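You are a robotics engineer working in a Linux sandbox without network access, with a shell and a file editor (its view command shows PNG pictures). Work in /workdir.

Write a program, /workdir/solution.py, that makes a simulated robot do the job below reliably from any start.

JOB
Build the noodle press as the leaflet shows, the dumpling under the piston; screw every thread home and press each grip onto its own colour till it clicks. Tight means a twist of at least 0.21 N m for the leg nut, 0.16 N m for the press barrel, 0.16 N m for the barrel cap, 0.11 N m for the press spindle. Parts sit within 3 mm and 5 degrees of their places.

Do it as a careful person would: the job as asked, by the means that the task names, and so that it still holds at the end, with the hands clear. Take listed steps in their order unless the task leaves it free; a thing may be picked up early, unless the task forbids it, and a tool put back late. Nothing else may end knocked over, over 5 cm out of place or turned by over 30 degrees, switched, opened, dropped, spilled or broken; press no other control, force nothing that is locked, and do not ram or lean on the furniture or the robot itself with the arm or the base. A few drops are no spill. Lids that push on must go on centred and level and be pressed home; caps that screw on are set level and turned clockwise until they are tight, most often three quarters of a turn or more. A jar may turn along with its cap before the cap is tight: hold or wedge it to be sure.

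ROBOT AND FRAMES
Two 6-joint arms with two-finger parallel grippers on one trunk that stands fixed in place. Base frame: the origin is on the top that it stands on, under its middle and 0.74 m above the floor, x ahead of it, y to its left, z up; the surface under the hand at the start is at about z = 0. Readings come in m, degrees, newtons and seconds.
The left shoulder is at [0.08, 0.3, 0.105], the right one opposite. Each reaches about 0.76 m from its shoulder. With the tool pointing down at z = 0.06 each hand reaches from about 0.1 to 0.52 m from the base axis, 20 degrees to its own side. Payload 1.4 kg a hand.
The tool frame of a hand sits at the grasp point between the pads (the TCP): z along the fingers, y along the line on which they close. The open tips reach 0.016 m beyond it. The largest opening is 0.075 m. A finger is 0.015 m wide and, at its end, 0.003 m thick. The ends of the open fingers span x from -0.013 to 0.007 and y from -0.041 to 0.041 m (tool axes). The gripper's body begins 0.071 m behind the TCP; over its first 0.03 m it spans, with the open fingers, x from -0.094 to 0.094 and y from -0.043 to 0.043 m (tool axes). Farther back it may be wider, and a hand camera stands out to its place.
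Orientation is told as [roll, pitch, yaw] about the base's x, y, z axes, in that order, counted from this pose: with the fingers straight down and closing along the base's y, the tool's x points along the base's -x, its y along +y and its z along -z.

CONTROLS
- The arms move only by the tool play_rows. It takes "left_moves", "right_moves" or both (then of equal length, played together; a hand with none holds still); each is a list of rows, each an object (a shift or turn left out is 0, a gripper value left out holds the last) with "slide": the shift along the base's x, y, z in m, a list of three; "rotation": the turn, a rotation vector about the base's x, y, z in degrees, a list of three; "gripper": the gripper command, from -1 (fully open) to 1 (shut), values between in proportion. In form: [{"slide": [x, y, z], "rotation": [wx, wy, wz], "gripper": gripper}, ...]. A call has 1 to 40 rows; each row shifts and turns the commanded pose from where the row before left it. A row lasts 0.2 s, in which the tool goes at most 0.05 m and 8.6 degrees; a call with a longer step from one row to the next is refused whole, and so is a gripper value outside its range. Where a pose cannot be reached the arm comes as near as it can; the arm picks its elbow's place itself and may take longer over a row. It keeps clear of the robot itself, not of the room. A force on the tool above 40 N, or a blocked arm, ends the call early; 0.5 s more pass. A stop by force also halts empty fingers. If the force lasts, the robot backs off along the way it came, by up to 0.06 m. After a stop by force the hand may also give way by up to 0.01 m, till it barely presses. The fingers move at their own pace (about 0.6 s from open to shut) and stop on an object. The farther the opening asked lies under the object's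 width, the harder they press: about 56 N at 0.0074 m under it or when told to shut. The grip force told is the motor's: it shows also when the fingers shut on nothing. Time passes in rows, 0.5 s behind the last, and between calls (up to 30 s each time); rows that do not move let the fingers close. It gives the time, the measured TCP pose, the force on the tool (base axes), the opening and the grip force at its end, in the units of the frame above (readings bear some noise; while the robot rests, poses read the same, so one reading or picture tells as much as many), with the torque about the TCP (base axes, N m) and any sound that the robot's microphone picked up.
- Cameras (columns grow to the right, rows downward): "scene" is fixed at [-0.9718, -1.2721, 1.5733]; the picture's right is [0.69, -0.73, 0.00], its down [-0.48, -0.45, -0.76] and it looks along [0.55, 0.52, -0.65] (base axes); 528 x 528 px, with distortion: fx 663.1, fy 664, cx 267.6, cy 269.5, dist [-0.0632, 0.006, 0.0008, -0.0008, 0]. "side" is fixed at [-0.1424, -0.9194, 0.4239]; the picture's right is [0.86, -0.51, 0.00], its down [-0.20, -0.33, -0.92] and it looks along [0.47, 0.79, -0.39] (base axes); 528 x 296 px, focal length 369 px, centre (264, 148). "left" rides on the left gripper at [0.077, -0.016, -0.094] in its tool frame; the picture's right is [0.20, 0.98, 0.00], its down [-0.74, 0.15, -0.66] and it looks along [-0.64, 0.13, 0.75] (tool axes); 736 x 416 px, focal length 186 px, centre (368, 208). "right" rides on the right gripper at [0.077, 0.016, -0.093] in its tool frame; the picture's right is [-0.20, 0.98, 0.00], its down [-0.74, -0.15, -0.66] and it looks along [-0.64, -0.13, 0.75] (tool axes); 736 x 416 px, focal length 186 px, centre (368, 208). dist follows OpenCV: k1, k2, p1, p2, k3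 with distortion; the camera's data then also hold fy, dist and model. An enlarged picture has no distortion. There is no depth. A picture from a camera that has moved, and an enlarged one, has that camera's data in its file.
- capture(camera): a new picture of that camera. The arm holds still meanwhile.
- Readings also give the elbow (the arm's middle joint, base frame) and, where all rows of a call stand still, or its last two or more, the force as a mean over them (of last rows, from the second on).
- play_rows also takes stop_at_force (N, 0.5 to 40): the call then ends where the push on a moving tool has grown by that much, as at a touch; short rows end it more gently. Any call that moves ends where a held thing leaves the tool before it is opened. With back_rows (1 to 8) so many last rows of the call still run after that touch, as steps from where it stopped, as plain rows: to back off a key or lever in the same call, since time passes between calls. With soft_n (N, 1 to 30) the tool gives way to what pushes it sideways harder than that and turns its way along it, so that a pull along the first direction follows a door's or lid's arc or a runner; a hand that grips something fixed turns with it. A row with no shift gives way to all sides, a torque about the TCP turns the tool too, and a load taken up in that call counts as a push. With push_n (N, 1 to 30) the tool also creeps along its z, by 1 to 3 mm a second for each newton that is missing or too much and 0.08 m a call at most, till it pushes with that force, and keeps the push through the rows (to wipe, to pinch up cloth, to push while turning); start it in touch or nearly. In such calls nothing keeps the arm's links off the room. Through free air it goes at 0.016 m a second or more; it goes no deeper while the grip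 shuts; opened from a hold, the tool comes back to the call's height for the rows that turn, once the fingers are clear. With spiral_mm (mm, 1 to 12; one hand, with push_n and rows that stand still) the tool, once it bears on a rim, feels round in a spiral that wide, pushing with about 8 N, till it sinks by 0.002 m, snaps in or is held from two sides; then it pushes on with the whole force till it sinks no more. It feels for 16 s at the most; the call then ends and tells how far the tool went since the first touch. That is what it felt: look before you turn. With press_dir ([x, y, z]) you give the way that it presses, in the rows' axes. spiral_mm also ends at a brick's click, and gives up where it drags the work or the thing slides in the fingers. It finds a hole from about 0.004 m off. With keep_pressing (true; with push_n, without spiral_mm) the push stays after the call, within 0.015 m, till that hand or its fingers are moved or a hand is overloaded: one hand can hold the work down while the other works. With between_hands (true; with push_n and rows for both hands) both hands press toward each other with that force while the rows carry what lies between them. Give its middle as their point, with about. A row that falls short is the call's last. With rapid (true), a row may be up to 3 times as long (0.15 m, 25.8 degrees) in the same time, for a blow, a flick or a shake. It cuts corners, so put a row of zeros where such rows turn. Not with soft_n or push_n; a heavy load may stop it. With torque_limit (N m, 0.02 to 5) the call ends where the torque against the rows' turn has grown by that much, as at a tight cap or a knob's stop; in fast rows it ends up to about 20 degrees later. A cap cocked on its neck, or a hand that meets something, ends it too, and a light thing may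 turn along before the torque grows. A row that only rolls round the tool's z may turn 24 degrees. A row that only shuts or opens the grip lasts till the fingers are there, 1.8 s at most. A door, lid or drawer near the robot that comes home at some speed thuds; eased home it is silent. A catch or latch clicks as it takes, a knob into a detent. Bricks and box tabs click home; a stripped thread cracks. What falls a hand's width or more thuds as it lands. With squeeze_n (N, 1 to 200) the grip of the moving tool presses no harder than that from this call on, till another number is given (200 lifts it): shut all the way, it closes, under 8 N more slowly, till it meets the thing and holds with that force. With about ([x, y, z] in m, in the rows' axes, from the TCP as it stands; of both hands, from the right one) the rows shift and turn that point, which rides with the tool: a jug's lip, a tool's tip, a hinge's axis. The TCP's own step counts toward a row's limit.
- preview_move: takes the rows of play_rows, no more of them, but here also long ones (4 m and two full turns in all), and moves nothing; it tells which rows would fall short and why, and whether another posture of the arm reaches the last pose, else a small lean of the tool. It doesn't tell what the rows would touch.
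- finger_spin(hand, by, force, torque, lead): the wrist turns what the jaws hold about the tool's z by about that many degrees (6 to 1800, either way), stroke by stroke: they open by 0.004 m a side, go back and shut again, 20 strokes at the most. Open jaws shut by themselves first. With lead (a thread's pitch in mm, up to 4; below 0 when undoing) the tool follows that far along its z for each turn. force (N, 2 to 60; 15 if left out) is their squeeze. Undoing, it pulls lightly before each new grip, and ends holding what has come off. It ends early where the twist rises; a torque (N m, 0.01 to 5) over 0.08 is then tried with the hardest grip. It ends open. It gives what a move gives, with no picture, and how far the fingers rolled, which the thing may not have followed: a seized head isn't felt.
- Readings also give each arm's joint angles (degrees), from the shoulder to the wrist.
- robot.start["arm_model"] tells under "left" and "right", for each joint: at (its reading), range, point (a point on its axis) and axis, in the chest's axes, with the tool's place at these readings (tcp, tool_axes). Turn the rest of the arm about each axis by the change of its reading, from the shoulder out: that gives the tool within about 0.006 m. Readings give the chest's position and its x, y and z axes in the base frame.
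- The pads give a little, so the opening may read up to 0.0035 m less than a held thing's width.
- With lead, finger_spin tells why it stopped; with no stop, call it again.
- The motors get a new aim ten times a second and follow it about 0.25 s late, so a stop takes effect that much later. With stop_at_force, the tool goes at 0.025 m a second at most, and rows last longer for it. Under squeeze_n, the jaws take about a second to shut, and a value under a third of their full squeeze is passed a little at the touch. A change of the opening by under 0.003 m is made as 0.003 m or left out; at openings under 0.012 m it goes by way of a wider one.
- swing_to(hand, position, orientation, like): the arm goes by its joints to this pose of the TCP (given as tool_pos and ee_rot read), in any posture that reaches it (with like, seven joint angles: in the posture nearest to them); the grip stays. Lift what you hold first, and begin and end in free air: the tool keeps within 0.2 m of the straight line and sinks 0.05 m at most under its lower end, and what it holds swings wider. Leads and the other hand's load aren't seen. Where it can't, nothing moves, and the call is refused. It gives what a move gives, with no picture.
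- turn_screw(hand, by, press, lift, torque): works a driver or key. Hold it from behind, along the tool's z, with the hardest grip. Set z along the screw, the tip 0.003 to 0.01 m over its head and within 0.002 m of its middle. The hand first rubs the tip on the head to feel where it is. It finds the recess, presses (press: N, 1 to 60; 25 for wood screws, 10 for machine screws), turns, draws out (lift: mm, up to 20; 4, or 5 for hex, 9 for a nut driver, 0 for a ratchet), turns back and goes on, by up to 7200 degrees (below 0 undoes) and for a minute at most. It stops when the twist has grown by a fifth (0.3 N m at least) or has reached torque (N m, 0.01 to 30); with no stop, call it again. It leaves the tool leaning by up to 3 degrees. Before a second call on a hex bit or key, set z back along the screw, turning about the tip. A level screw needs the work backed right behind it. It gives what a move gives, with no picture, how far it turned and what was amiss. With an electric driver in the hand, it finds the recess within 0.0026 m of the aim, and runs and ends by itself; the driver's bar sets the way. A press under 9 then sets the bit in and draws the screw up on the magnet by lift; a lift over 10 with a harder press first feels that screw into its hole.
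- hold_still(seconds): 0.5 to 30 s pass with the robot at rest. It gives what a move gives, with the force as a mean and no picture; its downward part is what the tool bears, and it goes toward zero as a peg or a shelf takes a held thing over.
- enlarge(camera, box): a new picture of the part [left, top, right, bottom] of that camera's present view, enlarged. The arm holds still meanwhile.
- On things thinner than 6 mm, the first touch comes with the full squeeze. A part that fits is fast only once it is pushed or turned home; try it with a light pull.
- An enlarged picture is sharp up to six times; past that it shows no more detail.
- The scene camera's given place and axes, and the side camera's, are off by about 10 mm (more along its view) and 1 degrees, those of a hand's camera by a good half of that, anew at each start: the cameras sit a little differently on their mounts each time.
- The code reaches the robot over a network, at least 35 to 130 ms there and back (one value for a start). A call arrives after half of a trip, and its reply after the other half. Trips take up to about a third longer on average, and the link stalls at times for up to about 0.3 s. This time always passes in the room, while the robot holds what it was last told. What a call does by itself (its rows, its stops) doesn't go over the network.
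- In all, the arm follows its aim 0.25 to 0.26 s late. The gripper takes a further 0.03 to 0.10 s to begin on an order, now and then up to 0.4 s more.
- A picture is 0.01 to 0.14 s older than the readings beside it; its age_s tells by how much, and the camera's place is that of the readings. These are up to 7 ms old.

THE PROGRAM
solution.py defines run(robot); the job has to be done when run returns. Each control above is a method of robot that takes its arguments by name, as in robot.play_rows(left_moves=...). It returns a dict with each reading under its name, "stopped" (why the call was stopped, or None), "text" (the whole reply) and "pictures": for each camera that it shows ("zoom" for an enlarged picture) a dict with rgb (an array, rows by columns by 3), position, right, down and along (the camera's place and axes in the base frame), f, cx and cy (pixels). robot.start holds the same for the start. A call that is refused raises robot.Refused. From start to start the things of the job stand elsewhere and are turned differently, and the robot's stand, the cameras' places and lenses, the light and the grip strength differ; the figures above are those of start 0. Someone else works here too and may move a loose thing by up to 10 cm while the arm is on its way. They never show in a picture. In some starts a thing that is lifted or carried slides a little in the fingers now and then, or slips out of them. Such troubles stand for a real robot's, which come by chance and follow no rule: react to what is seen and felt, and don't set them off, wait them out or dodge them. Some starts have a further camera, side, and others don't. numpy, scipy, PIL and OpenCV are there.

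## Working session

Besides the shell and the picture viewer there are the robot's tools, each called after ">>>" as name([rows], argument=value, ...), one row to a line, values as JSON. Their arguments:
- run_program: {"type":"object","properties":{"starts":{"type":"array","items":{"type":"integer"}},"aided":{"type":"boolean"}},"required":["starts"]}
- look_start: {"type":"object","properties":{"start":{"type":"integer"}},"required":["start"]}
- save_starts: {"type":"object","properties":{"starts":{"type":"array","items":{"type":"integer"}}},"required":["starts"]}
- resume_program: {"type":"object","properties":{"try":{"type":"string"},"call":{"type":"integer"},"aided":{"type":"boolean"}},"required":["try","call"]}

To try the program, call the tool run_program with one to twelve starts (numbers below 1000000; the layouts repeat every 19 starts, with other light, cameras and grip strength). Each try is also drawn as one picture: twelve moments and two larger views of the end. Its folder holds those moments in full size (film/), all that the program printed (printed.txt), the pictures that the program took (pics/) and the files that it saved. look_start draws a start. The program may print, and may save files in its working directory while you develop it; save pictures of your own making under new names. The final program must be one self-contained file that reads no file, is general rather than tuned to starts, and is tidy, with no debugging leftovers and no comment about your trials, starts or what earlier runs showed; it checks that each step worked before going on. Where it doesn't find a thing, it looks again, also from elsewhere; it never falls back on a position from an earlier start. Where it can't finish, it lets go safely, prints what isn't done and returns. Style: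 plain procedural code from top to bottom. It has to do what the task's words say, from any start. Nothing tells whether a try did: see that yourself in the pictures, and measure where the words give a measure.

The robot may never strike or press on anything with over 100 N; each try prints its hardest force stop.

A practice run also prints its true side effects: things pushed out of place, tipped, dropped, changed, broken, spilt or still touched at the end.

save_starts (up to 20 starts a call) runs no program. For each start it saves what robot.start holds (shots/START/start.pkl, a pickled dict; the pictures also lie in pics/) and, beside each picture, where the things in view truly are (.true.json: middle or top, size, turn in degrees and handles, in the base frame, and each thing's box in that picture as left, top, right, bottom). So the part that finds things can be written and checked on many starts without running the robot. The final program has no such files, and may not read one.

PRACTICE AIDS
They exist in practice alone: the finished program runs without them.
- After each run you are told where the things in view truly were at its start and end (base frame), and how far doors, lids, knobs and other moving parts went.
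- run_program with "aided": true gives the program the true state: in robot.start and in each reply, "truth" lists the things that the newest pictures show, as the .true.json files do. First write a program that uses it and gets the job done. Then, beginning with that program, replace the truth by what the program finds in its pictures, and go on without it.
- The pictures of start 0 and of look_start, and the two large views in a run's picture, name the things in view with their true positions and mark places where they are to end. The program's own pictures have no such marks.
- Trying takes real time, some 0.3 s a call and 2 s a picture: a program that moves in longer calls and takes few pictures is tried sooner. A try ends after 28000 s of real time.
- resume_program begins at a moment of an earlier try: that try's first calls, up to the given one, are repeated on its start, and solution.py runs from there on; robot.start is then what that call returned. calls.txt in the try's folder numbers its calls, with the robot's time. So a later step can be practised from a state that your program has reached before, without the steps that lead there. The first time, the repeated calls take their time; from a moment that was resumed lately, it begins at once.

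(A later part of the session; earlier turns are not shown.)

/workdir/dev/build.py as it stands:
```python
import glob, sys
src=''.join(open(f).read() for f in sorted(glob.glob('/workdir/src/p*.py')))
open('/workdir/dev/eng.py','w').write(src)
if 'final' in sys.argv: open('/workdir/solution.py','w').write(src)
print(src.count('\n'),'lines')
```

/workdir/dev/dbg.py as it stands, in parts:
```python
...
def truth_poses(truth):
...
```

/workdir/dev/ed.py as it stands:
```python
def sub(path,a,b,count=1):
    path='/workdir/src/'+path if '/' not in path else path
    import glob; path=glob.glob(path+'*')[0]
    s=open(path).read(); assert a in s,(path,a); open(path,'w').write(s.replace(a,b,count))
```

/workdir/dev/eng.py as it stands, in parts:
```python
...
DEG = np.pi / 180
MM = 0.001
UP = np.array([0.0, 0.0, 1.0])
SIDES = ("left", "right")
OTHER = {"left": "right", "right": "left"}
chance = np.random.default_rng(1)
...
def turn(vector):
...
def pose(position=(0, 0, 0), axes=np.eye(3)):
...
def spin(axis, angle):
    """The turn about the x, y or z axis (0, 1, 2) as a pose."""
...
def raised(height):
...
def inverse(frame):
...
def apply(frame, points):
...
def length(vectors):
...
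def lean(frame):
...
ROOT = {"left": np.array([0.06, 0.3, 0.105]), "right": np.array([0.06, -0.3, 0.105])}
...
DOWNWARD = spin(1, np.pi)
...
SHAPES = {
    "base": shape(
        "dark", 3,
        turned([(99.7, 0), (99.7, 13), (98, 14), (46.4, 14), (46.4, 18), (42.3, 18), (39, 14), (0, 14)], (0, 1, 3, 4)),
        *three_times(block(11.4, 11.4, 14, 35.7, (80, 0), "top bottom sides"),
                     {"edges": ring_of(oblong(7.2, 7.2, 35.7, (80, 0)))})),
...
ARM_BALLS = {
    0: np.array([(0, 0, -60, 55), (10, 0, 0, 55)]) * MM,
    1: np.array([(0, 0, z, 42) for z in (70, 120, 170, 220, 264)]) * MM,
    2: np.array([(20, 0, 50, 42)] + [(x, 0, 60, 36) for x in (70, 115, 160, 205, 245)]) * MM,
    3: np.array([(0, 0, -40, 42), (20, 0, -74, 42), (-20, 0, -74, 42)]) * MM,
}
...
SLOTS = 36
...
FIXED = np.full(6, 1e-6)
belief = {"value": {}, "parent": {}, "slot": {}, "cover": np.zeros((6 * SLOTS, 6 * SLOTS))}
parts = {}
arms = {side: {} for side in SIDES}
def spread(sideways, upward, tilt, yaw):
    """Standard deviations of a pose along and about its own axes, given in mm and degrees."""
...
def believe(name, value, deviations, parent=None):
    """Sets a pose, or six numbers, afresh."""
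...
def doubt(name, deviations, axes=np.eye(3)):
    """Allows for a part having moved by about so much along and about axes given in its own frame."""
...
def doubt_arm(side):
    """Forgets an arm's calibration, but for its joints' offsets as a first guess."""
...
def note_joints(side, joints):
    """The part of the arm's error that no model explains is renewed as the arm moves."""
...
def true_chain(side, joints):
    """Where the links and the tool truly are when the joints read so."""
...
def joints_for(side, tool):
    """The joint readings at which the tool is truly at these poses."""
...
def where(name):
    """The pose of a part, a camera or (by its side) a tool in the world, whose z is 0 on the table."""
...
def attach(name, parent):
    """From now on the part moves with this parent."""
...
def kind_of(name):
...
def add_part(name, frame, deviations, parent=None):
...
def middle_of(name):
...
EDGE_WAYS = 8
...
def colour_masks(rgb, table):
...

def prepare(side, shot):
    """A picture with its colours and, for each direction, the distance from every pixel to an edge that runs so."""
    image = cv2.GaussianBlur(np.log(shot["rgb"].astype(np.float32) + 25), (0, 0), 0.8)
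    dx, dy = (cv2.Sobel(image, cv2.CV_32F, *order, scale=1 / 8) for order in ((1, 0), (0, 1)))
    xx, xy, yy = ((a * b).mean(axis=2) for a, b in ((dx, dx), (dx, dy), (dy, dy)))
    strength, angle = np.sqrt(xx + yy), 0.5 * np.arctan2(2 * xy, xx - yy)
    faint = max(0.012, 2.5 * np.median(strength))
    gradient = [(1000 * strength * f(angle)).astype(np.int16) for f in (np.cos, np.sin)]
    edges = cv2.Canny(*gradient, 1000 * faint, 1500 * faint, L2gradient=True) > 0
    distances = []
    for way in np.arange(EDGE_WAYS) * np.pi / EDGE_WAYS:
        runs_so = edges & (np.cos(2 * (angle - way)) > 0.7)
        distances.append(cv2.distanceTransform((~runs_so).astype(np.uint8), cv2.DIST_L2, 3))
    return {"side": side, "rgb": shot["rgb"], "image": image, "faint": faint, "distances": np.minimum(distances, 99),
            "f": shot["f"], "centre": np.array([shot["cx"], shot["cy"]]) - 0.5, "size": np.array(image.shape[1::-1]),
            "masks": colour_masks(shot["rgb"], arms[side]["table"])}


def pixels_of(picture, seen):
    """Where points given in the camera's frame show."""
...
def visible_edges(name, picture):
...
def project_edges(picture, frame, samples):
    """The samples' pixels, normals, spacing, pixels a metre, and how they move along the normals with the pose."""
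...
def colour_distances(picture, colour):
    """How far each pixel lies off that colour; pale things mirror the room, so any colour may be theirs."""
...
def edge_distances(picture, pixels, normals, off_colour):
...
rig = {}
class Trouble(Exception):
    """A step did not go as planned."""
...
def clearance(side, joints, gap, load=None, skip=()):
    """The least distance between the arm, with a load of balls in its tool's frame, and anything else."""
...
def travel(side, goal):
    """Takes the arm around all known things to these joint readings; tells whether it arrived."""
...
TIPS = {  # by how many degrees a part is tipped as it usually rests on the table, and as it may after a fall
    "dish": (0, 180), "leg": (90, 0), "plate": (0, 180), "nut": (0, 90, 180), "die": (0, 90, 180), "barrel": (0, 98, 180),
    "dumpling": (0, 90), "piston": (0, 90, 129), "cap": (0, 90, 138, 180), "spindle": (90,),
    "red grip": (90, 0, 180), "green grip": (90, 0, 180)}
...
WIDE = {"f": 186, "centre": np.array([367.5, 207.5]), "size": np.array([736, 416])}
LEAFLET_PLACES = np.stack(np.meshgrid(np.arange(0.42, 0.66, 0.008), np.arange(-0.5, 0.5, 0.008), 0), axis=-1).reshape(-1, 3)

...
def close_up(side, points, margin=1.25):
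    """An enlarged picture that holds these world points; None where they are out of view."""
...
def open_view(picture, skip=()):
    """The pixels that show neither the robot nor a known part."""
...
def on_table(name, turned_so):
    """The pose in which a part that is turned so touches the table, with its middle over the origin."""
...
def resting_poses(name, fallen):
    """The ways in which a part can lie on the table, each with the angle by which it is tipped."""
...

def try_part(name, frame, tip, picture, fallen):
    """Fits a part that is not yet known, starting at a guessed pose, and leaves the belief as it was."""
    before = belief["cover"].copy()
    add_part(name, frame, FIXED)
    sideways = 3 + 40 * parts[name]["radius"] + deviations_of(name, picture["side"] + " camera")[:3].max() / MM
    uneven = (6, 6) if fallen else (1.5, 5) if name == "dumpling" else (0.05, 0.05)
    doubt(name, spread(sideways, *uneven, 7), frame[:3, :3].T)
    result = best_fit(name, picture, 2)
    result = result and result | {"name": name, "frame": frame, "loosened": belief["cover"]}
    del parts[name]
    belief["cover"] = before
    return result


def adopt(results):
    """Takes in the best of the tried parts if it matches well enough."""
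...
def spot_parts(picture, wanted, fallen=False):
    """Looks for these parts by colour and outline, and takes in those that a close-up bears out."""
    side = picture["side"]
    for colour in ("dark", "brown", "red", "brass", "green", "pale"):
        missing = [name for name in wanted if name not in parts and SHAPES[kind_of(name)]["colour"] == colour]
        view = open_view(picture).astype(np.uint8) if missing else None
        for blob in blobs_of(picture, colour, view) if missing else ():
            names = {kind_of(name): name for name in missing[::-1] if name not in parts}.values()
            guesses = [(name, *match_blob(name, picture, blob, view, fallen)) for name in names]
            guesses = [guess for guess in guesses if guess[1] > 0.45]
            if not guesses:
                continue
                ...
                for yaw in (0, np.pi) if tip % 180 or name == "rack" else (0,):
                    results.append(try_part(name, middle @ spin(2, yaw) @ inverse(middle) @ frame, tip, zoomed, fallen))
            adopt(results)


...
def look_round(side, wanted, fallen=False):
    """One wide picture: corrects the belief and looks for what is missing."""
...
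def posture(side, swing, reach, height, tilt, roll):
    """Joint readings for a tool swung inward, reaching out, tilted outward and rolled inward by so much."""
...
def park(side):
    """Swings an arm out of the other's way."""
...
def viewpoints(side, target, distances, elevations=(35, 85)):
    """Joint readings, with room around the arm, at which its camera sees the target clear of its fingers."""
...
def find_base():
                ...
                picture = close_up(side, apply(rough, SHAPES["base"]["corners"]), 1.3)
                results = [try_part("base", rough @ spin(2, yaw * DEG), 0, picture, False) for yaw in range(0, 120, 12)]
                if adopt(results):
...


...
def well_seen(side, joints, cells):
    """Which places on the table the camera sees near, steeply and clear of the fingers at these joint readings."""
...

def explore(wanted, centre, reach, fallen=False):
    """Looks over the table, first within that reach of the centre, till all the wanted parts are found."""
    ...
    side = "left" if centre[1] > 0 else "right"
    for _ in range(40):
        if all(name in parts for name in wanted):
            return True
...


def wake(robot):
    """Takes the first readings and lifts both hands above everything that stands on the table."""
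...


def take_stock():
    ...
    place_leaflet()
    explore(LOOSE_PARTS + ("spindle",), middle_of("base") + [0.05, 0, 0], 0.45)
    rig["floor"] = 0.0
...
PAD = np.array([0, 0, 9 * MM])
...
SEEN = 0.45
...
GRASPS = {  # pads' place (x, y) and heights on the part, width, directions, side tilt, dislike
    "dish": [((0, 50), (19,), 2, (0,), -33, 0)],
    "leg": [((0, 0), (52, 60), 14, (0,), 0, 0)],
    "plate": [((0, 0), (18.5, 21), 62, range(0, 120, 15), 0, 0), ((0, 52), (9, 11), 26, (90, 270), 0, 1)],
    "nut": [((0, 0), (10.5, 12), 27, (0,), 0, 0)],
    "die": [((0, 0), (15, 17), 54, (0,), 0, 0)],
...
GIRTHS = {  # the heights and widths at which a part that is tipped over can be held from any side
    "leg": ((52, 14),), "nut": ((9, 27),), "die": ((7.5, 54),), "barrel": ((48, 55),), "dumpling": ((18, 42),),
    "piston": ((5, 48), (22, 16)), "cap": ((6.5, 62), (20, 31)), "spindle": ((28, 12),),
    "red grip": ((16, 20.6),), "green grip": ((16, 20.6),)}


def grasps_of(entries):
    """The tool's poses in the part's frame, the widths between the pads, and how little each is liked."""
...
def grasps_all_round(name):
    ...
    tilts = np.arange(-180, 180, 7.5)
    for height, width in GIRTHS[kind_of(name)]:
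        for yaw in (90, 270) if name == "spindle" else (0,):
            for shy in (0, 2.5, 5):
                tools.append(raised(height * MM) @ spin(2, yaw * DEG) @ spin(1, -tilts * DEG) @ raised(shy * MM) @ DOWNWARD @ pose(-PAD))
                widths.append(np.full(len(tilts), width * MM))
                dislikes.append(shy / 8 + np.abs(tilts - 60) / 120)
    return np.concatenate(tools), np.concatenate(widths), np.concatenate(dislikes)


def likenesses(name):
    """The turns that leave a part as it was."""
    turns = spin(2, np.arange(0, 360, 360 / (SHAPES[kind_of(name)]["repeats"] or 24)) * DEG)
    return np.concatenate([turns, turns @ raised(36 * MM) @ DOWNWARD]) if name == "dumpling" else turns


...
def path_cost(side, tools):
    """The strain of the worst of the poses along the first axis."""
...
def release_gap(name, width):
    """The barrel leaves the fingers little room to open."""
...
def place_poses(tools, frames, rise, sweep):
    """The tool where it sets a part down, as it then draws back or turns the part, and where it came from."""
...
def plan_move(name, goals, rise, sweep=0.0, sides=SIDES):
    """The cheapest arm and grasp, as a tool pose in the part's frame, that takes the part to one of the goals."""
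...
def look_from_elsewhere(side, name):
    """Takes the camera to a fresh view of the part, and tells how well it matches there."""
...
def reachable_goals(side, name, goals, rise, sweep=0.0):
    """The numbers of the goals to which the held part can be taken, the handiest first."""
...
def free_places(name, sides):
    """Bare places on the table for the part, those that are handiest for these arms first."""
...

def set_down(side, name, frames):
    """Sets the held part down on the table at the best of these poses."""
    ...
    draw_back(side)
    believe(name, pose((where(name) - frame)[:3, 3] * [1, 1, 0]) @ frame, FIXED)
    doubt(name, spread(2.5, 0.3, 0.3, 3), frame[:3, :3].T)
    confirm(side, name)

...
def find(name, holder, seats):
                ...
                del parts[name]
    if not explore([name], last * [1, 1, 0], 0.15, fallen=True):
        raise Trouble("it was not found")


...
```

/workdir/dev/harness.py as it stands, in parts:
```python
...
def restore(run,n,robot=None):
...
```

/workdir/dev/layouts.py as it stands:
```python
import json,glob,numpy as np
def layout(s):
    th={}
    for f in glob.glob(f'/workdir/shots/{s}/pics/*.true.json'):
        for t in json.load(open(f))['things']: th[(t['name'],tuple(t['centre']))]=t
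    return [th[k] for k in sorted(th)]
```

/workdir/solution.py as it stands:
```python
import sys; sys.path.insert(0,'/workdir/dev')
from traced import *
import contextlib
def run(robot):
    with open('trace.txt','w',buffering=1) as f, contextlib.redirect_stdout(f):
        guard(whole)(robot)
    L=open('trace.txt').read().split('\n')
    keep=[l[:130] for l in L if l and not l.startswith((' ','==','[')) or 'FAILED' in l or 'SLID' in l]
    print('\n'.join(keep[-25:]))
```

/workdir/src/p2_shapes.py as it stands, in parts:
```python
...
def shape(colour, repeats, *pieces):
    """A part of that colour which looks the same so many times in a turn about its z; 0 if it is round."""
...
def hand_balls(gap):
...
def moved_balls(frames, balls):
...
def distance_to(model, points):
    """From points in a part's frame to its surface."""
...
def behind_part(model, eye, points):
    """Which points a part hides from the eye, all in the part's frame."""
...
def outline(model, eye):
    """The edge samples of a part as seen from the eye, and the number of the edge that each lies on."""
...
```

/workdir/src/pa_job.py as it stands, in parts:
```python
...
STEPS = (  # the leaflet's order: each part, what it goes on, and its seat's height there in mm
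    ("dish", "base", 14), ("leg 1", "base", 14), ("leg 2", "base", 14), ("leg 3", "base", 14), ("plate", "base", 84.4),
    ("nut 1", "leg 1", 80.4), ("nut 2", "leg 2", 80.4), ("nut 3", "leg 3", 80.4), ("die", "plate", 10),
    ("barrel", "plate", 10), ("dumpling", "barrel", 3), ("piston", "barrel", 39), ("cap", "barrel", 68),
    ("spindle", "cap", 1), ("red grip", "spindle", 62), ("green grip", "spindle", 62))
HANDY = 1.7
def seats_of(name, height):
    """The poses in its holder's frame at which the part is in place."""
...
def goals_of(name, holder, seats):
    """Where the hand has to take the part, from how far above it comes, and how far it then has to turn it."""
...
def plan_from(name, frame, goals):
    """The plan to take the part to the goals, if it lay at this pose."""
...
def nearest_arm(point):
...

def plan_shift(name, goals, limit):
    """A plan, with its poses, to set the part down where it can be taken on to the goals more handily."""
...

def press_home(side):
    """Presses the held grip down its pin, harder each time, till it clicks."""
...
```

```bash
cd /workdir; PYTHONPATH=dev python - <<'E'
from ed import sub
import re
s=open('src/pa_job.py').read()
a=s.index('def plan_shift'); b=s.index('def press_home')
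s=s[:a]+'''def handy_rests(name, goals, limit):
    """Poses on the table, each with those that look the same, from which the part can be taken handily to the goals."""
    places = free_places(name, [nearest_arm(middle_of(name)), nearest_arm(middle_of("base"))])
    fallen = lean(where(name) @ likenesses(name)).min() > 25 * DEG
    tips = [tip for tip in TIPS[kind_of(name)] if tip == 0 or fallen and tip < 100]
    for number, place in enumerate(places[:80:2]):
        rests = [frame for tip, frame in resting_poses(name, True) if tip == tips[number % len(tips)]]
        frame = pose(place) @ rests[chance.integers(len(rests))]
        onward = plan_from(name, frame, goals)
        if onward and onward["placing"] < min(limit, HANDY + 0.1 * number) and onward["cost"] < 2 * HANDY + 0.1 * number:
            yield frame @ likenesses(name)


def plan_shift(name, goals, limit, depth=2):
    """A plan, with its poses, to set the part down where it can be taken on to the goals, if need be by more shifts."""
    plans, beyond_reach = [], []
    for _, frames in zip(range(10), handy_rests(name, goals, limit)):
        plan = plan_move(name, frames, 0.02)
        if plan and plan["cost"] < 2 * HANDY:
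            return plan, frames
        plans += [(plan, frames)] if plan else []
        beyond_reach.append(frames)
    if depth and beyond_reach and not plans:
        return plan_shift(name, (np.concatenate(beyond_reach[:3]), 0.02), np.inf, depth - 1)
    return min(plans, key=lambda one: one[0]["cost"], default=(None, None))


def bring(name, holder, seats):
    """Gets the part into a hand and over one of its seats; tells the arm and that seat."""
    plan = plan_move(name, *goals_of(name, holder, seats))
    for shifts in range(4):
        if plan and plan["cost"] + plan["placing"] < (3 + shifts) * HANDY and plan["placing"] < (1 + shifts / 2) * HANDY:
            break
        shift, frames = plan_shift(name, goals_of(name, holder, seats), plan["placing"] - 0.7 if plan else np.inf)
        if not shift:
            break
        take(name, shift)
        set_down(shift["side"], name, frames)
        plan = plan_move(name, *goals_of(name, holder, seats))
    if plan is None:
        raise Trouble("no grasp was found")
    take(name, plan)
    return plan["side"], seats[hover(plan["side"], name, *goals_of(name, holder, seats))]


'''+s[b:]
open('src/pa_job.py','w').write(s)
E
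python dev/build.py
cat > dev/plantest.py <<'E'
import sys; sys.path.insert(0,'/workdir/dev')
from harness import *
from layouts import layout
import copy
rng=np.random.default_rng(int(os.environ.get('SEED',0)))
def setup(L):
    belief.update({"value": {}, "parent": {}, "slot": {}, "cover": np.zeros((6 * SLOTS, 6 * SLOTS))}); parts.clear()
    rig.update({"floor": 0.0, "unrest": 0.0, "done": [], "mat": np.zeros((0, 3)), "misses": {}, "last seen": {}, "taken from": {}})
    for side in SIDES:
        doubt_arm(side); arms[side].update(gap=.03,slack=np.zeros(6),joints=np.zeros(6)); note_joints(side,posture(side,-60,.22,.24,22,0))
    add_part("pole", pose(-ROOT["left"]), FIXED, "left root")
    for number, side in enumerate(SIDES, 1): add_part(f"mount {number}", raised(-ROOT[side][2]), FIXED, side + " root")
    for n,T in truth_poses(layout(L)).items(): add_part(n,T,FIXED)
def body_room(side,tools,gap):
    fr=true_chain(side,joints_for(side,tools)); hb=moved_balls(fr[:,6],hand_balls(gap)); r=9
    for link,balls in((0,ARM_BALLS[0]),(1,ARM_BALLS[1][:3])):
        b=moved_balls(fr[:,link],balls); r=min(r,(length(hb[:,:,None,:3]-b[:,None,:,:3])-hb[:,:,None,3]-b[:,None,:,3]).min())
    return r
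eng.permitted=lambda side,tools,gap: body_room(side,tools,gap)>.005
LOG=[]
def take(name,plan):
    LOG.append('%s c%.1f/%.1f t%.0f'%(plan['side'][0],plan['cost'],plan['placing'],lean(where(name)@plan['grasp']@DOWNWARD)/DEG))
    s=plan['side']; arms[s]['joints']=joints_for(s,where(name)@plan['grasp']); arms[s]['gap']=plan['width']; attach(name,s)
def hover(side,name,goals,rise,sweep=0.):
    w=reachable_goals(side,name,goals,rise,sweep)
    if not len(w): raise Trouble('hover')
    arms[side]['joints']=posture(side,-60,.22,.24,22,0); return w[0]
def set_down(side,name,frames):
    f=frames[hover(side,name,frames,.02)]; believe(name,f,FIXED); LOG.append('down %.0f'%(lean(f)/DEG))
eng.take,eng.hover,eng.set_down=take,hover,set_down
def drop(name,tip,a,b):
    for _ in range(200):
        p=(a+(b-a)*rng.uniform(0,1.1)+rng.normal(size=3)*.04)*[1,1,0]
        f=pose(p)@spin(2,rng.uniform(0,7))@on_table(name,spin(0,tip*DEG))
        pts=apply(f,np.vstack([parts[name]['corners'],np.vstack(parts[name]['edges'])[:,:3]]))
        if all(distance_to(m,apply(inverse(where(o)),pts)).min()>.001 for o,m in parts.items() if o!=name) and length(p[:2]-where('base')[:2,3])>.1: return f
def build(L,falls):
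    setup(L); res=[]
    for name,holder,h in STEPS:
        if name not in parts: print('missing',name); add_part(name,pose([.3,0.6,0]),FIXED)
        seats=seats_of(name,h); home=where(name); seat=seats[0]
        for tip in ([None] if not falls else [t for t in TIPS[kind_of(name)] if not(t==180 and name in('dish','plate'))]+[None]):
            f=home if tip is None else drop(name,tip,home[:3,3],where('base')[:3,3])
            if f is None: continue
            believe(name,f,FIXED); LOG.clear(); t=time.time()
            for s in SIDES: arms[s]['joints']=posture(s,-60,.22,.24,22,0)
            try: side,seat=bring(name,holder,seats); ok=True
            except Trouble as e: ok=False; LOG.append(str(e))
            gap=min(distance_to(m,apply(inverse(where(o))@f,parts[name]['corners'])).min() for o,m in parts.items() if o!=name)
            if not ok or len(LOG)>1 or 'v' in sys.argv: print(L,name,tip,'OK' if ok else 'FAIL',f[:2,3].round(2),'gap %.0f'%(gap/MM),'%.0fs'%(time.time()-t),LOG,flush=True)
        believe(name,seat,FIXED,holder); rig['done'].append(name)
if __name__=='__main__':
    for L in sys.argv[2].split(','): build(int(L),sys.argv[1]=='falls')
E
(timeout 560 python dev/plantest.py falls 2,5 > /tmp/a1.txt 2>&1 &) ; timeout 560 python dev/plantest.py plain 0,1,2,3,4,5,6,7,8,9,10,11,12,13,14,15,16,17,18 2>&1 | cut -c1-150
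```

```text
2278 lines
0 dumpling None FAIL [0.48 0.15] gap 215 11s ['no grasp was found']
Traceback (most recent call last):
  File "/workdir/dev/plantest.py", line 53, in <module>
    for L in sys.argv[2].split(','): build(int(L),sys.argv[1]=='falls')
                                     ~~~~~^^^^^^^^^^^^^^^^^^^^^^^^^^^^^
  File "/workdir/dev/plantest.py", line 47, in build
    try: side,seat=bring(name,holder,seats); ok=True
                   ~~~~~^^^^^^^^^^^^^^^^^^^
  File "/workdir/dev/eng.py", line 2153, in bring
    shift, frames = plan_shift(name, goals_of(name, holder, seats), plan["placing"] - 0.7 if plan else np.inf)
                    ~~~~~~~~~~^^^^^^^^^^^^^^^^^^^^^^^^^^^^^^^^^^^^^^^^^^^^^^^^^^^^^^^^^^^^^^^^^^^^^^^^^^^^^^^^
  File "/workdir/dev/eng.py", line 2136, in plan_shift
    for _, frames in zip(range(10), handy_rests(name, goals, limit)):
                     ~~~^^^^^^^^^^^^^^^^^^^^^^^^^^^^^^^^^^^^^^^^^^^^
  File "/workdir/dev/eng.py", line 2126, in handy_rests
    rests = [frame for tip, frame in resting_poses(name, True) if tip == tips[number % len(tips)]]
                                                                              ~~~~~~~^~~~~~~~~~~
ZeroDivisionError: integer modulo by zero
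```

```bash
cd /workdir; pkill -f plantest; PYTHONPATH=dev python - <<'E'
from ed import sub
sub('pa','''    tips = [tip for tip in TIPS[kind_of(name)] if tip == 0 or fallen and tip < 100]
''','''    tips = [tip for tip in TIPS[kind_of(name)] if tip == 0 or fallen and tip < 100] or TIPS[kind_of(name)]
''')
E
python dev/build.py; cat > /tmp/d.py <<'E'
import sys; sys.path.insert(0,'/workdir/dev')
from plantest import *
setup(0)
for name,holder,h in STEPS[:10]:
    believe(name,seats_of(name,h)[0],FIXED,holder); rig['done'].append(name)
name='dumpling'; seats=seats_of(name,3); g=goals_of(name,'barrel',seats)
places = free_places(name, ['left','right'])
for p in places[:20:2]:
    o=plan_from(name,pose(p),g); print(p,o and (o['side'],o['cost'],o['placing']), plan_move(name,pose(p)@likenesses(name),.02) is not None)
grasps, widths, dislikes=grasps_of(GRASPS['dumpling'])
pl=place_poses(g[0][None]@grasps[:,None],g[0][None],g[1],g[2])
c=path_cost('right',pl); print(c.min(axis=1).round(2))
for n in range(len(grasps)):
    w=np.argsort(c[n])[:12]
    if np.isfinite(c[n]).any(): print(n,(clearance('right',joints_for('right',pl[:,n,w]),release_gap(name,widths[n]),skip=[name]).min(0)/MM).round(1))
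E
python /tmp/d.py
```

```text
2278 lines
[0.12 0.02 0.  ] ('right', np.float64(1.0805370575892344), np.float64(1.0512061677742432)) False
[0.14 0.02 0.  ] ('right', np.float64(1.077860712700851), np.float64(1.0512061677742432)) False
[0.1 0.  0. ] ('right', np.float64(1.24005255490536), np.float64(1.0748436254146854)) False
[0.1  0.02 0.  ] ('right', np.float64(1.1861615142584083), np.float64(1.0512061677742432)) False
[0.14 0.04 0.  ] ('right', np.float64(1.072919932058113), np.float64(1.0512061677742432)) False
[ 0.12 -0.02  0.  ] ('right', np.float64(1.073732310731535), np.float64(1.0512061677742432)) False
[0.14 0.06 0.  ] ('right', np.float64(1.0804246701907632), np.float64(1.0512061677742432)) False
[0.1  0.06 0.  ] ('right', np.float64(1.1231668610984764), np.float64(1.0512061677742432)) False
[ 0.08 -0.04  0.  ] ('right', np.float64(1.3679712763990215), np.float64(1.0748436254146854)) False
[0.12 0.08 0.  ] ('right', np.float64(1.1081467313973554), np.float64(1.0512061677742432)) False
[1.61  inf  inf  inf  inf  inf  inf 0.29 0.1  0.04 0.02 0.01 0.02 0.04]
0 [    1.5 -1000.  -1000.  -1000.  -1000.  -1000.  -1000.  -1000.  -1000.  -1000.  -1000.  -1000. ]
7 [    1.5     1.5     1.5     1.5     1.5     1.5 -1000.  -1000.  -1000.  -1000.  -1000.  -1000. ]
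8 [    1.2     1.2     1.2     1.2     1.2     1.2     1.2 -1000.  -1000.  -1000.  -1000.  -1000. ]
9 [    1.     1.     1.     1.     1.     1.     1.     1. -1000. -1000. -1000. -1000.]
10 [    0.9     0.9     0.9     0.9     0.9     0.9     0.9     0.9 -1000.  -1000.  -1000.  -1000. ]
11 [    1.     1.     1.     1.     1.     1.     1. -1000. -1000.     1. -1000. -1000.]
12 [    1.2     1.2     1.2     1.2     1.2     1.2     1.2 -1000.  -1000.  -1000.  -1000.  -1000. ]
13 [    1.5     1.5     1.5     1.5     1.5     1.5     1.5 -1000.  -1000.  -1000.  -1000.  -1000. ]
```

```bash
cd /workdir; head -4 dev/dbg.py | cut -c1-500; python - <<'E'
import sys; sys.path.insert(0,'dev')
from layouts import layout
for L in (0,1,2):
  print([ (t['name'],t['centre'],t.get('size')) for t in layout(L) if 'leaf' in t['name'] or 'rack' in t['name'] or 'mat' in t['name']])
from harness import *
for r,n in(('060',99),('061',150)):
  restore(r,n); print(where('leaflet')[:3,3],where('base')[:3,3])
E
```

```text
import pickle, numpy as np, cv2
import eng
from eng import *
NAMES={'press base':'base','noodle dish':'dish','press leg':'leg','press top plate':'plate','noodle die':'die','rice dumpling':'dumpling','press piston':'piston','leg nut':'nut','press barrel':'barrel','barrel cap':'cap','press spindle':'spindle','red spindle grip':'red grip','green spindle grip':'green grip'}
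[]
[]
[]
[0.54  0.323 0.001] [0.317 0.226 0.   ]Traceback (most recent call last):
  File "<stdin>", line 7, in <module>
  File "/workdir/dev/harness.py", line 27, in restore
    s=pickle.load(open(glob.glob(f'/workdir/runs/{run}*/ck_{n}.pkl')[0],'rb'))
                       ~~~~~~~~~~~~~~~~~~~~~~~~~~~~~~~~~~~~~~~~~~~~~^^^
IndexError: list index out of range
```

```bash
cd /workdir; python - <<'E'
s=open('dev/plantest.py').read()
s=s.replace("add_part(n,T,FIXED)\n","""add_part(n,T,FIXED)
    add_part('leaflet',pose([.56,where('base')[1,3],0]),FIXED)
    sp=where('spindle')[:3,3]; far=max((where('leg %d'%k)[:3,3] for k in (1,2,3)),key=lambda p:length(p-sp)); u=(far-sp)*[1,1,0]/length((far-sp)[:2])
    add_part('rack',pose((sp+u*.081)*[1,1,0])@spin(2,np.arctan2(u[1],u[0])-np.pi/2),FIXED)
    for n in ('spindle','leg 1','leg 2','leg 3'): attach(n,'rack')
""")
s=s.replace("believe(name,f,FIXED); LOG.clear()","believe(name,f,FIXED) if tip is not None or belief['parent'][name]!='rack' else 0; LOG.clear()")
s=s.replace("""for tip in ([None] if not falls else [t for t in TIPS[kind_of(name)] if not(t==180 and name in('dish','plate'))]+[None]):""","""for tip in ([None] if not falls else [t for t in TIPS[kind_of(name)] if not(t==180 and name in('dish','plate'))]):""")
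open('dev/plantest.py','w').write(s)
E
(timeout 570 python dev/plantest.py falls 2,5,0,1 > /tmp/a1.txt 2>&1 &) ; timeout 560 python dev/plantest.py plain 0,1,2,3,4,5,6,7,8,9,10,11,12,13,14,15,16,17,18 2>&1 | cut -c1-150
```

```text
0 dumpling None OK [0.48 0.15] gap 51 1s ['l c0.7/0.3 t15', 'down 0', 'r c1.1/1.1 t23']
missing green grip
missing green grip
missing green grip
3 red grip None FAIL [ 0.63 -0.5 ] gap 46 29s ['no grasp was found']
missing green grip
3 green grip None OK [0.3 0.6] gap 193 1s ['l c0.3/0.3 t45', 'down 0', 'r c0.3/0.2 t45']
4 barrel None OK [0.56 0.19] gap 42 1s ['l c1.6/0.4 t23', 'down 0', 'r c0.9/0.5 t15']
4 dumpling None OK [0.55 0.29] gap 189 1s ['l c1.0/0.3 t15', 'down 0', 'r c1.1/1.0 t23']
4 piston None OK [ 0.17 -0.34] gap 44 1s ['r c0.3/0.1 t0', 'down 0', 'r c0.8/0.7 t30']
missing green grip
5 dish None OK [0.41 0.27] gap 33 0s ['l c0.5/0.3 t33', 'down 0', 'r c0.8/0.4 t33']
5 barrel None OK [0.59 0.18] gap 90 1s ['l c2.0/0.4 t23', 'down 0', 'r c0.8/0.5 t15']
5 red grip None OK [ 0.14 -0.14] gap 32 2s ['r c2.1/1.8 t8', 'down 90', 'r c0.7/0.1 t30']
missing green grip
6 leg 3 None OK [ 0.48 -0.11] gap 0 0s ['r c1.2/0.4 t15', 'down 0', 'l c0.7/0.3 t8']
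missing green grip
7 red grip None OK [ 0.18 -0.22] gap 56 2s ['r c2.7/2.4 t23', 'down 90', 'l c1.3/0.6 t8']
missing green grip
missing green grip
9 barrel None OK [0.41 0.26] gap 173 1s ['l c0.6/0.2 t8', 'down 0', 'r c0.9/0.5 t15']
missing green grip
9 green grip None OK [0.3 0.6] gap 193 1s ['l c0.3/0.3 t45', 'down 0', 'r c0.3/0.2 t45']
missing nut 3
10 red grip None OK [ 0.56 -0.01] gap 67 7s ['r c3.9/1.1 t21', 'down 90', 'l c0.8/0.2 t22']
missing green grip
11 green grip None OK [0.3 0.6] gap 193 1s ['l c0.3/0.3 t38', 'down 0', 'r c0.3/0.2 t45']
12 barrel None OK [0.59 0.14] gap 40 1s ['l c2.1/0.5 t30', 'down 0', 'r c0.9/0.5 t15']
missing green grip
13 nut 3 None OK [ 0.46 -0.22] gap 60 0s ['r c0.6/0.3 t8', 'down 0', 'l c1.4/1.1 t23']
missing green grip
14 red grip None OK [ 0.26 -0.2 ] gap 131 2s ['r c1.5/1.1 t37', 'down 0', 'l c0.4/0.3 t45']
missing green grip
missing nut 3
15 red grip None OK [ 0.34 -0.19] gap 117 1s ['r c2.9/2.7 t0', 'down 90', 'l c0.7/0.3 t15']
16 barrel None OK [0.65 0.05] gap 51 3s ['l c3.7/0.8 t45', 'down 0', 'r c0.9/0.5 t15']
missing green grip
16 green grip None OK [0.3 0.6] gap 193 1s ['l c0.3/0.2 t45', 'down 0', 'r c0.3/0.2 t45']
17 red grip None OK [ 0.32 -0.71] gap 97 2s ['r c2.7/1.9 t8', 'down 90', 'r c0.7/0.1 t30']
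missing green grip
17 green grip None OK [0.3 0.6] gap 193 1s ['l c0.3/0.3 t38', 'down 0', 'r c0.3/0.2 t45']
missing green grip
```

```bash
cd /workdir; sleep 120; grep -c . /tmp/a1.txt; grep FAIL /tmp/a1.txt | cut -c1-170; echo; grep OK /tmp/a1.txt | head -40 | cut -c1-170
```

```text
37
2 nut 1 180 FAIL [ 0.16 -0.25] gap 52 20s ['no grasp was found']
2 nut 2 180 FAIL [ 0.35 -0.25] gap 29 25s ['no grasp was found']
2 nut 3 180 FAIL [ 0.28 -0.16] gap 27 21s ['no grasp was found']
2 dumpling 90 FAIL [0.29 0.24] gap 169 3s ['l c2.1/1.7 t37', 'down 180', 'l c1.2/1.1 t23', 'hover']
2 red grip 180 FAIL [ 0.29 -0.18] gap 49 28s ['no grasp was found']
2 green grip 180 FAIL [0.3  0.58] gap 191 28s ['no grasp was found']
5 leg 1 90 FAIL [ 0.35 -0.3 ] gap 10 7s ['no grasp was found']
5 nut 1 180 FAIL [ 0.35 -0.32] gap 13 16s ['no grasp was found']
5 nut 2 180 FAIL [ 0.42 -0.25] gap 23 16s ['no grasp was found']
5 nut 3 180 FAIL [ 0.4  -0.25] gap 11 18s ['no grasp was found']
5 red grip 180 FAIL [ 0.2  -0.17] gap 7 25s ['no grasp was found']
5 green grip 180 FAIL [0.31 0.45] gap 204 24s ['no grasp was found']

2 leg 2 90 OK [ 0.34 -0.2 ] gap 23 1s ['r c2.5/2.2 t0', 'down 90', 'r c1.7/0.8 t37']
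2 nut 2 90 OK [ 0.29 -0.1 ] gap 2 9s ['r c2.5/1.9 t27', 'down 90', 'r c2.9/2.0 t37']
2 die 180 OK [0.43 0.07] gap 91 9s ['r c5.2/3.4 t37', 'down 90', 'r c2.5/1.7 t37']
2 barrel 180 OK [0.21 0.12] gap 45 11s ['l c2.6/1.9 t45', 'down 98', 'l c1.1/0.5 t38']
2 piston 90 OK [ 0.25 -0.35] gap 39 23s ['r c0.8/0.6 t21', 'down 90', 'r c1.3/0.6 t45', 'down 0', 'r c0.8/0.7 t30']
2 piston 129 OK [ 0.16 -0.22] gap 43 22s ['r c2.2/1.8 t31', 'down 90', 'r c1.5/0.8 t45', 'down 0', 'r c0.7/0.7 t23']
2 cap 138 OK [ 0.33 -0.41] gap 43 3s ['r c0.9/0.6 t35', 'down 90', 'r c1.1/0.7 t33']
2 cap 180 OK [ 0.28 -0.46] gap 89 3s ['r c2.7/2.3 t52', 'down 90', 'r c1.0/0.7 t33']
2 spindle 90 OK [ 0.31 -0.25] gap 44 4s ['r c1.4/0.9 t0', 'down 90', 'r c3.1/2.5 t15']
5 dish 0 OK [0.44 0.2 ] gap 10 0s ['l c0.5/0.3 t33', 'down 0', 'r c0.7/0.4 t33']
5 leg 2 90 OK [ 0.46 -0.25] gap 4 0s ['r c2.6/2.3 t0', 'down 90', 'r c1.8/1.1 t37']
5 leg 3 90 OK [ 0.39 -0.32] gap 6 0s ['r c1.7/1.4 t0', 'down 90', 'r c1.8/1.1 t37']
5 nut 3 90 OK [ 0.45 -0.15] gap 13 2s ['r c3.3/2.7 t17', 'down 90', 'r c1.8/1.5 t30']
5 die 180 OK [ 0.51 -0.14] gap 22 7s ['r c3.9/2.4 t37', 'down 90', 'r c1.8/1.4 t33']
5 barrel 180 OK [0.52 0.2 ] gap 111 4s ['l c2.3/0.8 t45', 'down 98', 'r c1.4/0.6 t41']
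5 dumpling 90 OK [ 0.41 -0.03] gap 16 23s ['r c1.0/0.4 t0', 'down 90', 'r c2.4/1.6 t54', 'down 0', 'r c1.1/1.0 t23']
5 piston 90 OK [ 0.32 -0.3 ] gap 26 2s ['r c2.0/1.4 t53', 'down 0', 'r c0.7/0.7 t23']
5 piston 129 OK [ 0.32 -0.37] gap 30 20s ['r c1.7/1.5 t21', 'down 90', 'r c1.1/0.7 t40', 'down 0', 'r c0.7/0.7 t23']
5 cap 138 OK [ 0.42 -0.24] gap 4 6s ['r c3.0/2.8 t35', 'down 90', 'r c1.2/0.7 t33']
5 cap 180 OK [ 0.45 -0.33] gap 3 3s ['r c2.9/2.6 t53', 'down 90', 'r c1.1/0.7 t33']
0 leg 1 90 OK [ 0.4  -0.18] gap 5 1s ['r c3.0/2.7 t0', 'down 90', 'r c2.0/1.2 t23']
0 leg 2 90 OK [ 0.34 -0.41] gap 3 0s ['r c1.9/1.1 t15', 'down 90', 'r c2.1/1.2 t23']
0 leg 3 90 OK [ 0.26 -0.23] gap 18 1s ['r c3.1/2.3 t23', 'down 90', 'r c2.3/1.2 t37']
```

```bash
cd /workdir; pkill -f plantest; PYTHONPATH=dev python - <<'E'
from ed import sub
sub('p7','''    "leg": ((52, 14),), "nut": ((9, 27),), "die": ((7.5, 54),), "barrel": ((48, 55),), "dumpling": ((18, 42),),
    "piston": ((5, 48), (22, 16)), "cap": ((6.5, 62), (20, 31)), "spindle": ((28, 12),),
    "red grip": ((16, 20.6),), "green grip": ((16, 20.6),)}
''','''    "leg": ((52, 14), (62, 14), (34, 14), (12, 14), (86, 8)), "nut": ((9, 27),), "die": ((7.5, 54),),
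    "barrel": ((48, 55), (64, 55), (32, 55)), "dumpling": ((18, 42),), "piston": ((5, 48), (22, 16)),
    "cap": ((6.5, 62), (20, 31)), "spindle": ((28, 12), (14, 12), (42, 12)),
    "red grip": ((17, 20.6), (10, 20.6)), "green grip": ((17, 20.6), (10, 20.6))}
LENGTHS = {"nut": 14, "red grip": 28, "green grip": 28}
''')
sub('p7','''    for height, width in GIRTHS[kind_of(name)]:
        for yaw in (90, 270) if name == "spindle" else (0,):
            for shy in (0, 2.5, 5):
                tools.append(raised(height * MM) @ spin(2, yaw * DEG) @ spin(1, -tilts * DEG) @ raised(shy * MM) @ DOWNWARD @ pose(-PAD))
                widths.append(np.full(len(tilts), width * MM))
                dislikes.append(shy / 8 + np.abs(tilts - 60) / 120)
    return''','''    for shy in (0, 2.5, 5):
        hand = raised(shy * MM) @ DOWNWARD @ pose(-PAD)
        for rank, (height, width) in enumerate(GIRTHS[kind_of(name)]):
            for yaw in (90, 270) if name == "spindle" else (0,):
                tools.append(raised(height * MM) @ spin(2, yaw * DEG) @ spin(1, -tilts * DEG) @ hand)
                widths.append(np.full(len(tilts), width * MM))
                dislikes.append(0.2 * rank + shy / 8 + np.abs(tilts - 60) / 120)
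        if kind_of(name) in LENGTHS:
            tools.append(raised(LENGTHS[kind_of(name)] / 2 * MM) @ spin(0, np.array([90, -90]) * DEG) @ hand)
            widths.append(np.full(2, LENGTHS[kind_of(name)] * MM))
            dislikes.append(np.full(2, 0.6 + shy / 8))
    return''')
sub('p7','''def set_down(side, name, frames):''','''def come_to_rest(name, frame):
    """The pose in which a part comes to lie that is let go on the table at this one."""
    frame = min(frame @ likenesses(name), key=lambda one: round(lean(one), 3))
    tip = min(np.array(TIPS[kind_of(name)]) * DEG, key=lambda one: abs(one - lean(frame)))
    hinge = np.cross(UP, frame[:3, 2])
    rocked = turn(hinge / (length(hinge) + 1e-9) * (tip - lean(frame))) @ frame[:3, :3]
    return pose(apply(frame, parts[name]["middle"]) * [1, 1, 0]) @ on_table(name, pose(axes=rocked))


def set_down(side, name, frames):''')
sub('p7','''    believe(name, pose((where(name) - frame)[:3, 3] * [1, 1, 0]) @ frame, FIXED)
    doubt(name, spread(2.5, 0.3, 0.3, 3), frame[:3, :3].T)
''','''    believe(name, come_to_rest(name, where(name)), FIXED)
    doubt(name, spread(2.5, 0.3, 0.3, 3), where(name)[:3, :3].T)
''')
sub('pa','''        frame = pose(place) @ rests[chance.integers(len(rests))]
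        onward = plan_from(name, frame, goals)
        if onward and onward["placing"] < min(limit, HANDY + 0.1 * number) and onward["cost"] < 2 * HANDY + 0.1 * number:
            yield frame @ likenesses(name)
''','''        rest = rests[chance.integers(len(rests))]
        onward = plan_from(name, pose(place) @ rest, goals)
        if onward and onward["placing"] < min(limit, HANDY + 0.1 * number) and onward["cost"] < 2 * HANDY + 0.1 * number:
            leans = (0, -9, 9) if lean(rest) > 45 * DEG and name != "spindle" else (0,)
            frames = [pose(place) @ on_table(name, pose(axes=rest[:3, :3]) @ spin(0, one * DEG)) for one in leans]
            yield np.concatenate([frame @ likenesses(name) for frame in frames])
''')
s=open('dev/plantest.py').read()
s=s.replace("believe(name,f,FIXED); LOG.append('down %.0f'%(lean(f)/DEG))","believe(name,come_to_rest(name,f),FIXED); LOG.append('down %.0f'%(lean(f)/DEG))")
open('dev/plantest.py','w').write(s)
E
python dev/build.py; (timeout 500 python dev/plantest.py falls 5,0 > /tmp/a1.txt 2>&1 &) ; timeout 100 python dev/plantest.py plain 3 2>&1 | cut -c1-150;  timeout 400 python dev/plantest.py falls 2 2>&1 | cut -c1-150
```

```text
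2296 lines
3 red grip None OK [ 0.63 -0.5 ] gap 46 18s ['r c3.6/1.0 t45', 'down 90', 'r c0.7/0.1 t30']
missing green grip
3 green grip None OK [0.3 0.6] gap 193 3s ['l c0.3/0.3 t45', 'down 0', 'r c0.3/0.2 t45']
2 nut 1 180 OK [ 0.16 -0.25] gap 52 4s ['r c2.6/1.8 t30', 'down 99', 'r c1.3/1.0 t15']
2 nut 2 90 OK [ 0.29 -0.1 ] gap 2 4s ['r c1.3/0.7 t0', 'down 90', 'r c2.4/2.0 t37']
2 nut 2 180 OK [ 0.35 -0.25] gap 29 9s ['r c4.1/3.1 t30', 'down 99', 'r c2.5/2.0 t38']
2 nut 3 180 OK [ 0.28 -0.16] gap 27 8s ['r c3.3/2.4 t30', 'down 99', 'r c1.4/1.2 t15']
2 die 180 OK [0.43 0.07] gap 91 10s ['l c3.4/2.4 t37', 'down 99', 'l c1.9/1.5 t23']
2 barrel 180 OK [0.21 0.12] gap 45 6s ['r c2.7/1.3 t38', 'down 107', 'l c1.6/0.9 t38']
2 dumpling 90 OK [0.29 0.24] gap 169 3s ['l c2.2/1.8 t37', 'down 180', 'l c1.3/1.1 t23']
2 piston 90 OK [ 0.25 -0.35] gap 39 32s ['r c0.8/0.6 t21', 'down 81', 'r c1.5/1.1 t40', 'down 0', 'r c0.7/0.7 t23']
2 piston 129 OK [ 0.16 -0.22] gap 43 29s ['r c0.9/0.6 t31', 'down 99', 'r c1.4/0.9 t40', 'down 0', 'r c0.8/0.7 t30']
2 cap 138 OK [ 0.33 -0.41] gap 43 4s ['r c1.0/0.7 t35', 'down 99', 'r c1.0/0.7 t33']
2 cap 180 OK [ 0.28 -0.46] gap 89 4s ['r c1.7/1.3 t37', 'down 99', 'r c1.2/0.7 t33']
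2 spindle 90 OK [ 0.31 -0.25] gap 44 12s ['r c2.0/1.4 t0', 'down 90', 'r c2.9/2.4 t23']
2 red grip 180 OK [ 0.29 -0.18] gap 49 3s ['r c2.3/1.9 t38', 'down 99', 'r c0.6/0.2 t15']
missing green grip
2 green grip 180 OK [0.3  0.58] gap 191 6s ['l c2.2/1.8 t38', 'down 99', 'l c1.1/0.8 t15']
```

```bash
cd /workdir; grep FAIL /tmp/a1.txt | cut -c1-170; pkill -f plantest; PYTHONPATH=dev python - <<'E'
from ed import sub
sub('p4','''def prepare(side, shot):
    """A picture with its colours and, for each direction, the distance from every pixel to an edge that runs so."""
''','''def edge_maps(edges, angle):
    """For each direction, the distance from every pixel to an edge that runs so."""
    running_so = [edges & (np.cos(2 * (angle - way)) > 0.7) for way in np.arange(EDGE_WAYS) * np.pi / EDGE_WAYS]
    return np.minimum([cv2.distanceTransform((~one).astype(np.uint8), cv2.DIST_L2, 3) for one in running_so], 99)


def prepare(side, shot):
    """A picture with its colours and edges."""
''')
sub('p4','''    distances = []
    for way in np.arange(EDGE_WAYS) * np.pi / EDGE_WAYS:
        runs_so = edges & (np.cos(2 * (angle - way)) > 0.7)
        distances.append(cv2.distanceTransform((~runs_so).astype(np.uint8), cv2.DIST_L2, 3))
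    return {"side": side, "rgb": shot["rgb"], "image": image, "faint": faint, "distances": np.minimum(distances, 99),
            "f": shot["f"], "centre": np.array([shot["cx"], shot["cy"]]) - 0.5, "size": np.array(image.shape[1::-1]),
            "masks": colour_masks(shot["rgb"], arms[side]["table"])}
''','''    return {"side": side, "rgb": shot["rgb"], "image": image, "faint": faint, "edges": edges, "angle": angle,
            "distances": edge_maps(edges, angle), "masks": colour_masks(shot["rgb"], arms[side]["table"]),
            "f": shot["f"], "centre": np.array([shot["cx"], shot["cy"]]) - 0.5, "size": np.array(image.shape[1::-1])}
''')
sub('p6','''def try_part(name, frame, tip, picture, fallen):
    """Fits a part that is not yet known, starting at a guessed pose, and leaves the belief as it was."""''','''def try_part(name, frame, picture, unevenness=0):
    """Fits a part that is not yet known, starting at a guessed pose, and leaves the belief as it was."""''')
sub('p6','''    uneven = (6, 6) if fallen else (1.5, 5) if name == "dumpling" else (0.05, 0.05)''','''    uneven = np.maximum(unevenness, (1.5, 5) if name == "dumpling" else (0.05, 0.05))''')
sub('p6','''@ frame, tip, zoomed, fallen))''','''@ frame, zoomed, 6 * fallen))''')
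sub('p6','''try_part("base", rough @ spin(2, yaw * DEG), 0, picture, False)''','''try_part("base", rough @ spin(2, yaw * DEG), picture)''')
sub('p6','''def explore(wanted, centre, reach, fallen=False):''','''def explore(wanted, centre, reach, views, fallen=False):''')
sub('p6','''    for _ in range(40):
        if all(name in parts for name in wanted):''','''    for _ in range(views):
        if all(name in parts for name in wanted):''')
sub('p6','''[0.05, 0, 0], 0.45)''','''[0.05, 0, 0], 0.45, 40)''')
sub('p6','''def wake(robot):''','''def ledges(centre):
    """The places round the centre, on and close beside the known things, where a fallen part may have come to lie."""
    steps = np.arange(-0.16, 0.16, 0.004)
    points = np.stack(np.meshgrid(steps, steps, np.arange(0, 0.12, 0.002)), axis=-1) + centre * [1, 1, 0]
    room = np.full(points.shape[:3], 9.0)
    for name, model in parts.items():
        near = length(points - middle_of(name)) < model["radius"] + 0.03
        room[near] = np.minimum(room[near], distance_to(model, apply(inverse(where(name)), points[near])))
    solid_here = room < 1.3 * MM
    solid_here[..., 0] = room[..., :8].min(axis=-1) < 0.03
    covered = np.any([solid_here[..., above:above - 9] for above in range(1, 9)], axis=0)
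    return points[:, :, :-9][solid_here[..., :-9] & ~covered]


def strange_edges(picture):
    """The picture without the edges that the robot and the known parts account for."""
    known = (~open_view(picture, parts)).astype(np.uint8)
    for name in [name for name in parts if parts[name]["edges"]]:
        samples, seen = visible_edges(name, picture)[0], inverse(where(picture["side"] + " camera")) @ where(name)
        ends = [pixels_of(picture, apply(seen, samples[:, :3] + share * samples[:, 3:])) for share in (-0.5, 0.5)]
        cv2.polylines(known, list(np.stack(ends, axis=1).round().astype(np.int32)), False, 1, 5)
    return picture | {"distances": edge_maps(picture["edges"] & (known == 0), picture["angle"])}


def likely_rests(name, picture, spots):
    """The poses at these spots in which the part would account for most of the picture's strange edges."""
    model, camera, strange = SHAPES[kind_of(name)], where(picture["side"] + " camera"), strange_edges(picture)
    off_colour, guesses = colour_distances(picture, model["colour"]), []
    for _, rest in resting_poses(name, True):
        seen = inverse(camera) @ pose(spots.mean(axis=0)) @ rest
        samples = outline(model, inverse(seen)[:3, 3])[0]
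        samples = samples[~behind_part(model, inverse(seen)[:3, 3], samples[:, :3])]
        samples = samples[::1 + len(samples) // 80]
        _, normals, spacing, scale, _ = project_edges(picture, seen, samples)
        pixels = pixels_of(picture, apply(inverse(camera), apply(rest, samples[:, :3]) + spots[:, None]))
        misses = edge_distances(strange, pixels, normals, off_colour) / scale / (1.2 * MM + 0.02 * model["radius"])
        scores = 1 / (1 + misses**2) @ spacing / spacing.sum()
        guesses.append((scores.max(), pose(spots[scores.argmax()]) @ rest))
    return sorted(guesses, key=lambda guess: -guess[0])[:4]


def comb(name, centre, views):
    """Looks for a fallen part by its edges alone, on and between the known things; tells whether it was found."""
    spots, side = ledges(centre), "left" if centre[1] > 0 else "right"
    tiles = np.unique((spots / 0.08).round(), axis=0, return_inverse=True)[1].ravel()
    tiles = [spots[tiles == number] for number in np.unique(tiles)]
    tiles.sort(key=lambda tile: length(tile.mean(axis=0) - centre))
    park(OTHER[side])
    for view in range(views if tiles else 0):
        choices = viewpoints(side, spots.mean(axis=0), (0.18, 0.3), (35, 60) if view % 2 else (60, 88))
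        if not len(choices) or not travel(side, choices[np.argmax(well_seen(side, choices, spots[::40]).sum(axis=1))]):
            continue
        look_round(side, [name], True)
        for tile in tiles:
            if name not in parts and well_seen(side, arms[side]["joints"], tile).mean() > 0.2:
                picture = close_up(side, np.vstack([tile + way * SHAPES[kind_of(name)]["radius"] for way in BOTH_WAYS]), 1)
                guesses = likely_rests(name, picture, tile)
                adopt([try_part(name, frame, picture, 9) for score, frame in guesses if score > 0.45])
        if name in parts:
            return True
    return False


def wake(robot):''')
sub('p6','''LEAFLET_PLACES =''','''BOTH_WAYS = np.vstack([np.eye(3), -np.eye(3)])
LEAFLET_PLACES =''')
sub('pa','''    if not explore([name], last * [1, 1, 0], 0.15, fallen=True):
        raise Trouble("it was not found")
''','''    if name in parts:
        return
    reach, views = 0.1 + 0.12 * rig["unrest"], round(2 + 5 * rig["unrest"])
    if not explore([name], last * [1, 1, 0], reach, views, fallen=True) and not comb(name, last * [1, 1, 0], 3):
        raise Trouble("it was not found")
    if look_from_elsewhere(nearest_arm(middle_of(name)), name) < SEEN:
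        del parts[name]
        raise Trouble("what was taken for it is something else")
''')
E
python dev/build.py; grep -n "try_part" src/*.py
```

```text
5 nut 1 90 FAIL [ 0.22 -0.23] gap 8 30s ['no grasp was found']
5 nut 1 180 FAIL [ 0.39 -0.28] gap 26 29s ['no grasp was found']
2368 lines
src/p6_finding.py:135:def try_part(name, frame, picture, unevenness=0):
src/p6_finding.py:178:                    results.append(try_part(name, middle @ spin(2, yaw) @ inverse(middle) @ frame, zoomed, 6 * fallen))
src/p6_finding.py:307:                results = [try_part("base", rough @ spin(2, yaw * DEG), picture) for yaw in range(0, 120, 12)]
src/p6_finding.py:432:                adopt([try_part(name, frame, picture, 9) for score, frame in guesses if score > 0.45])
```

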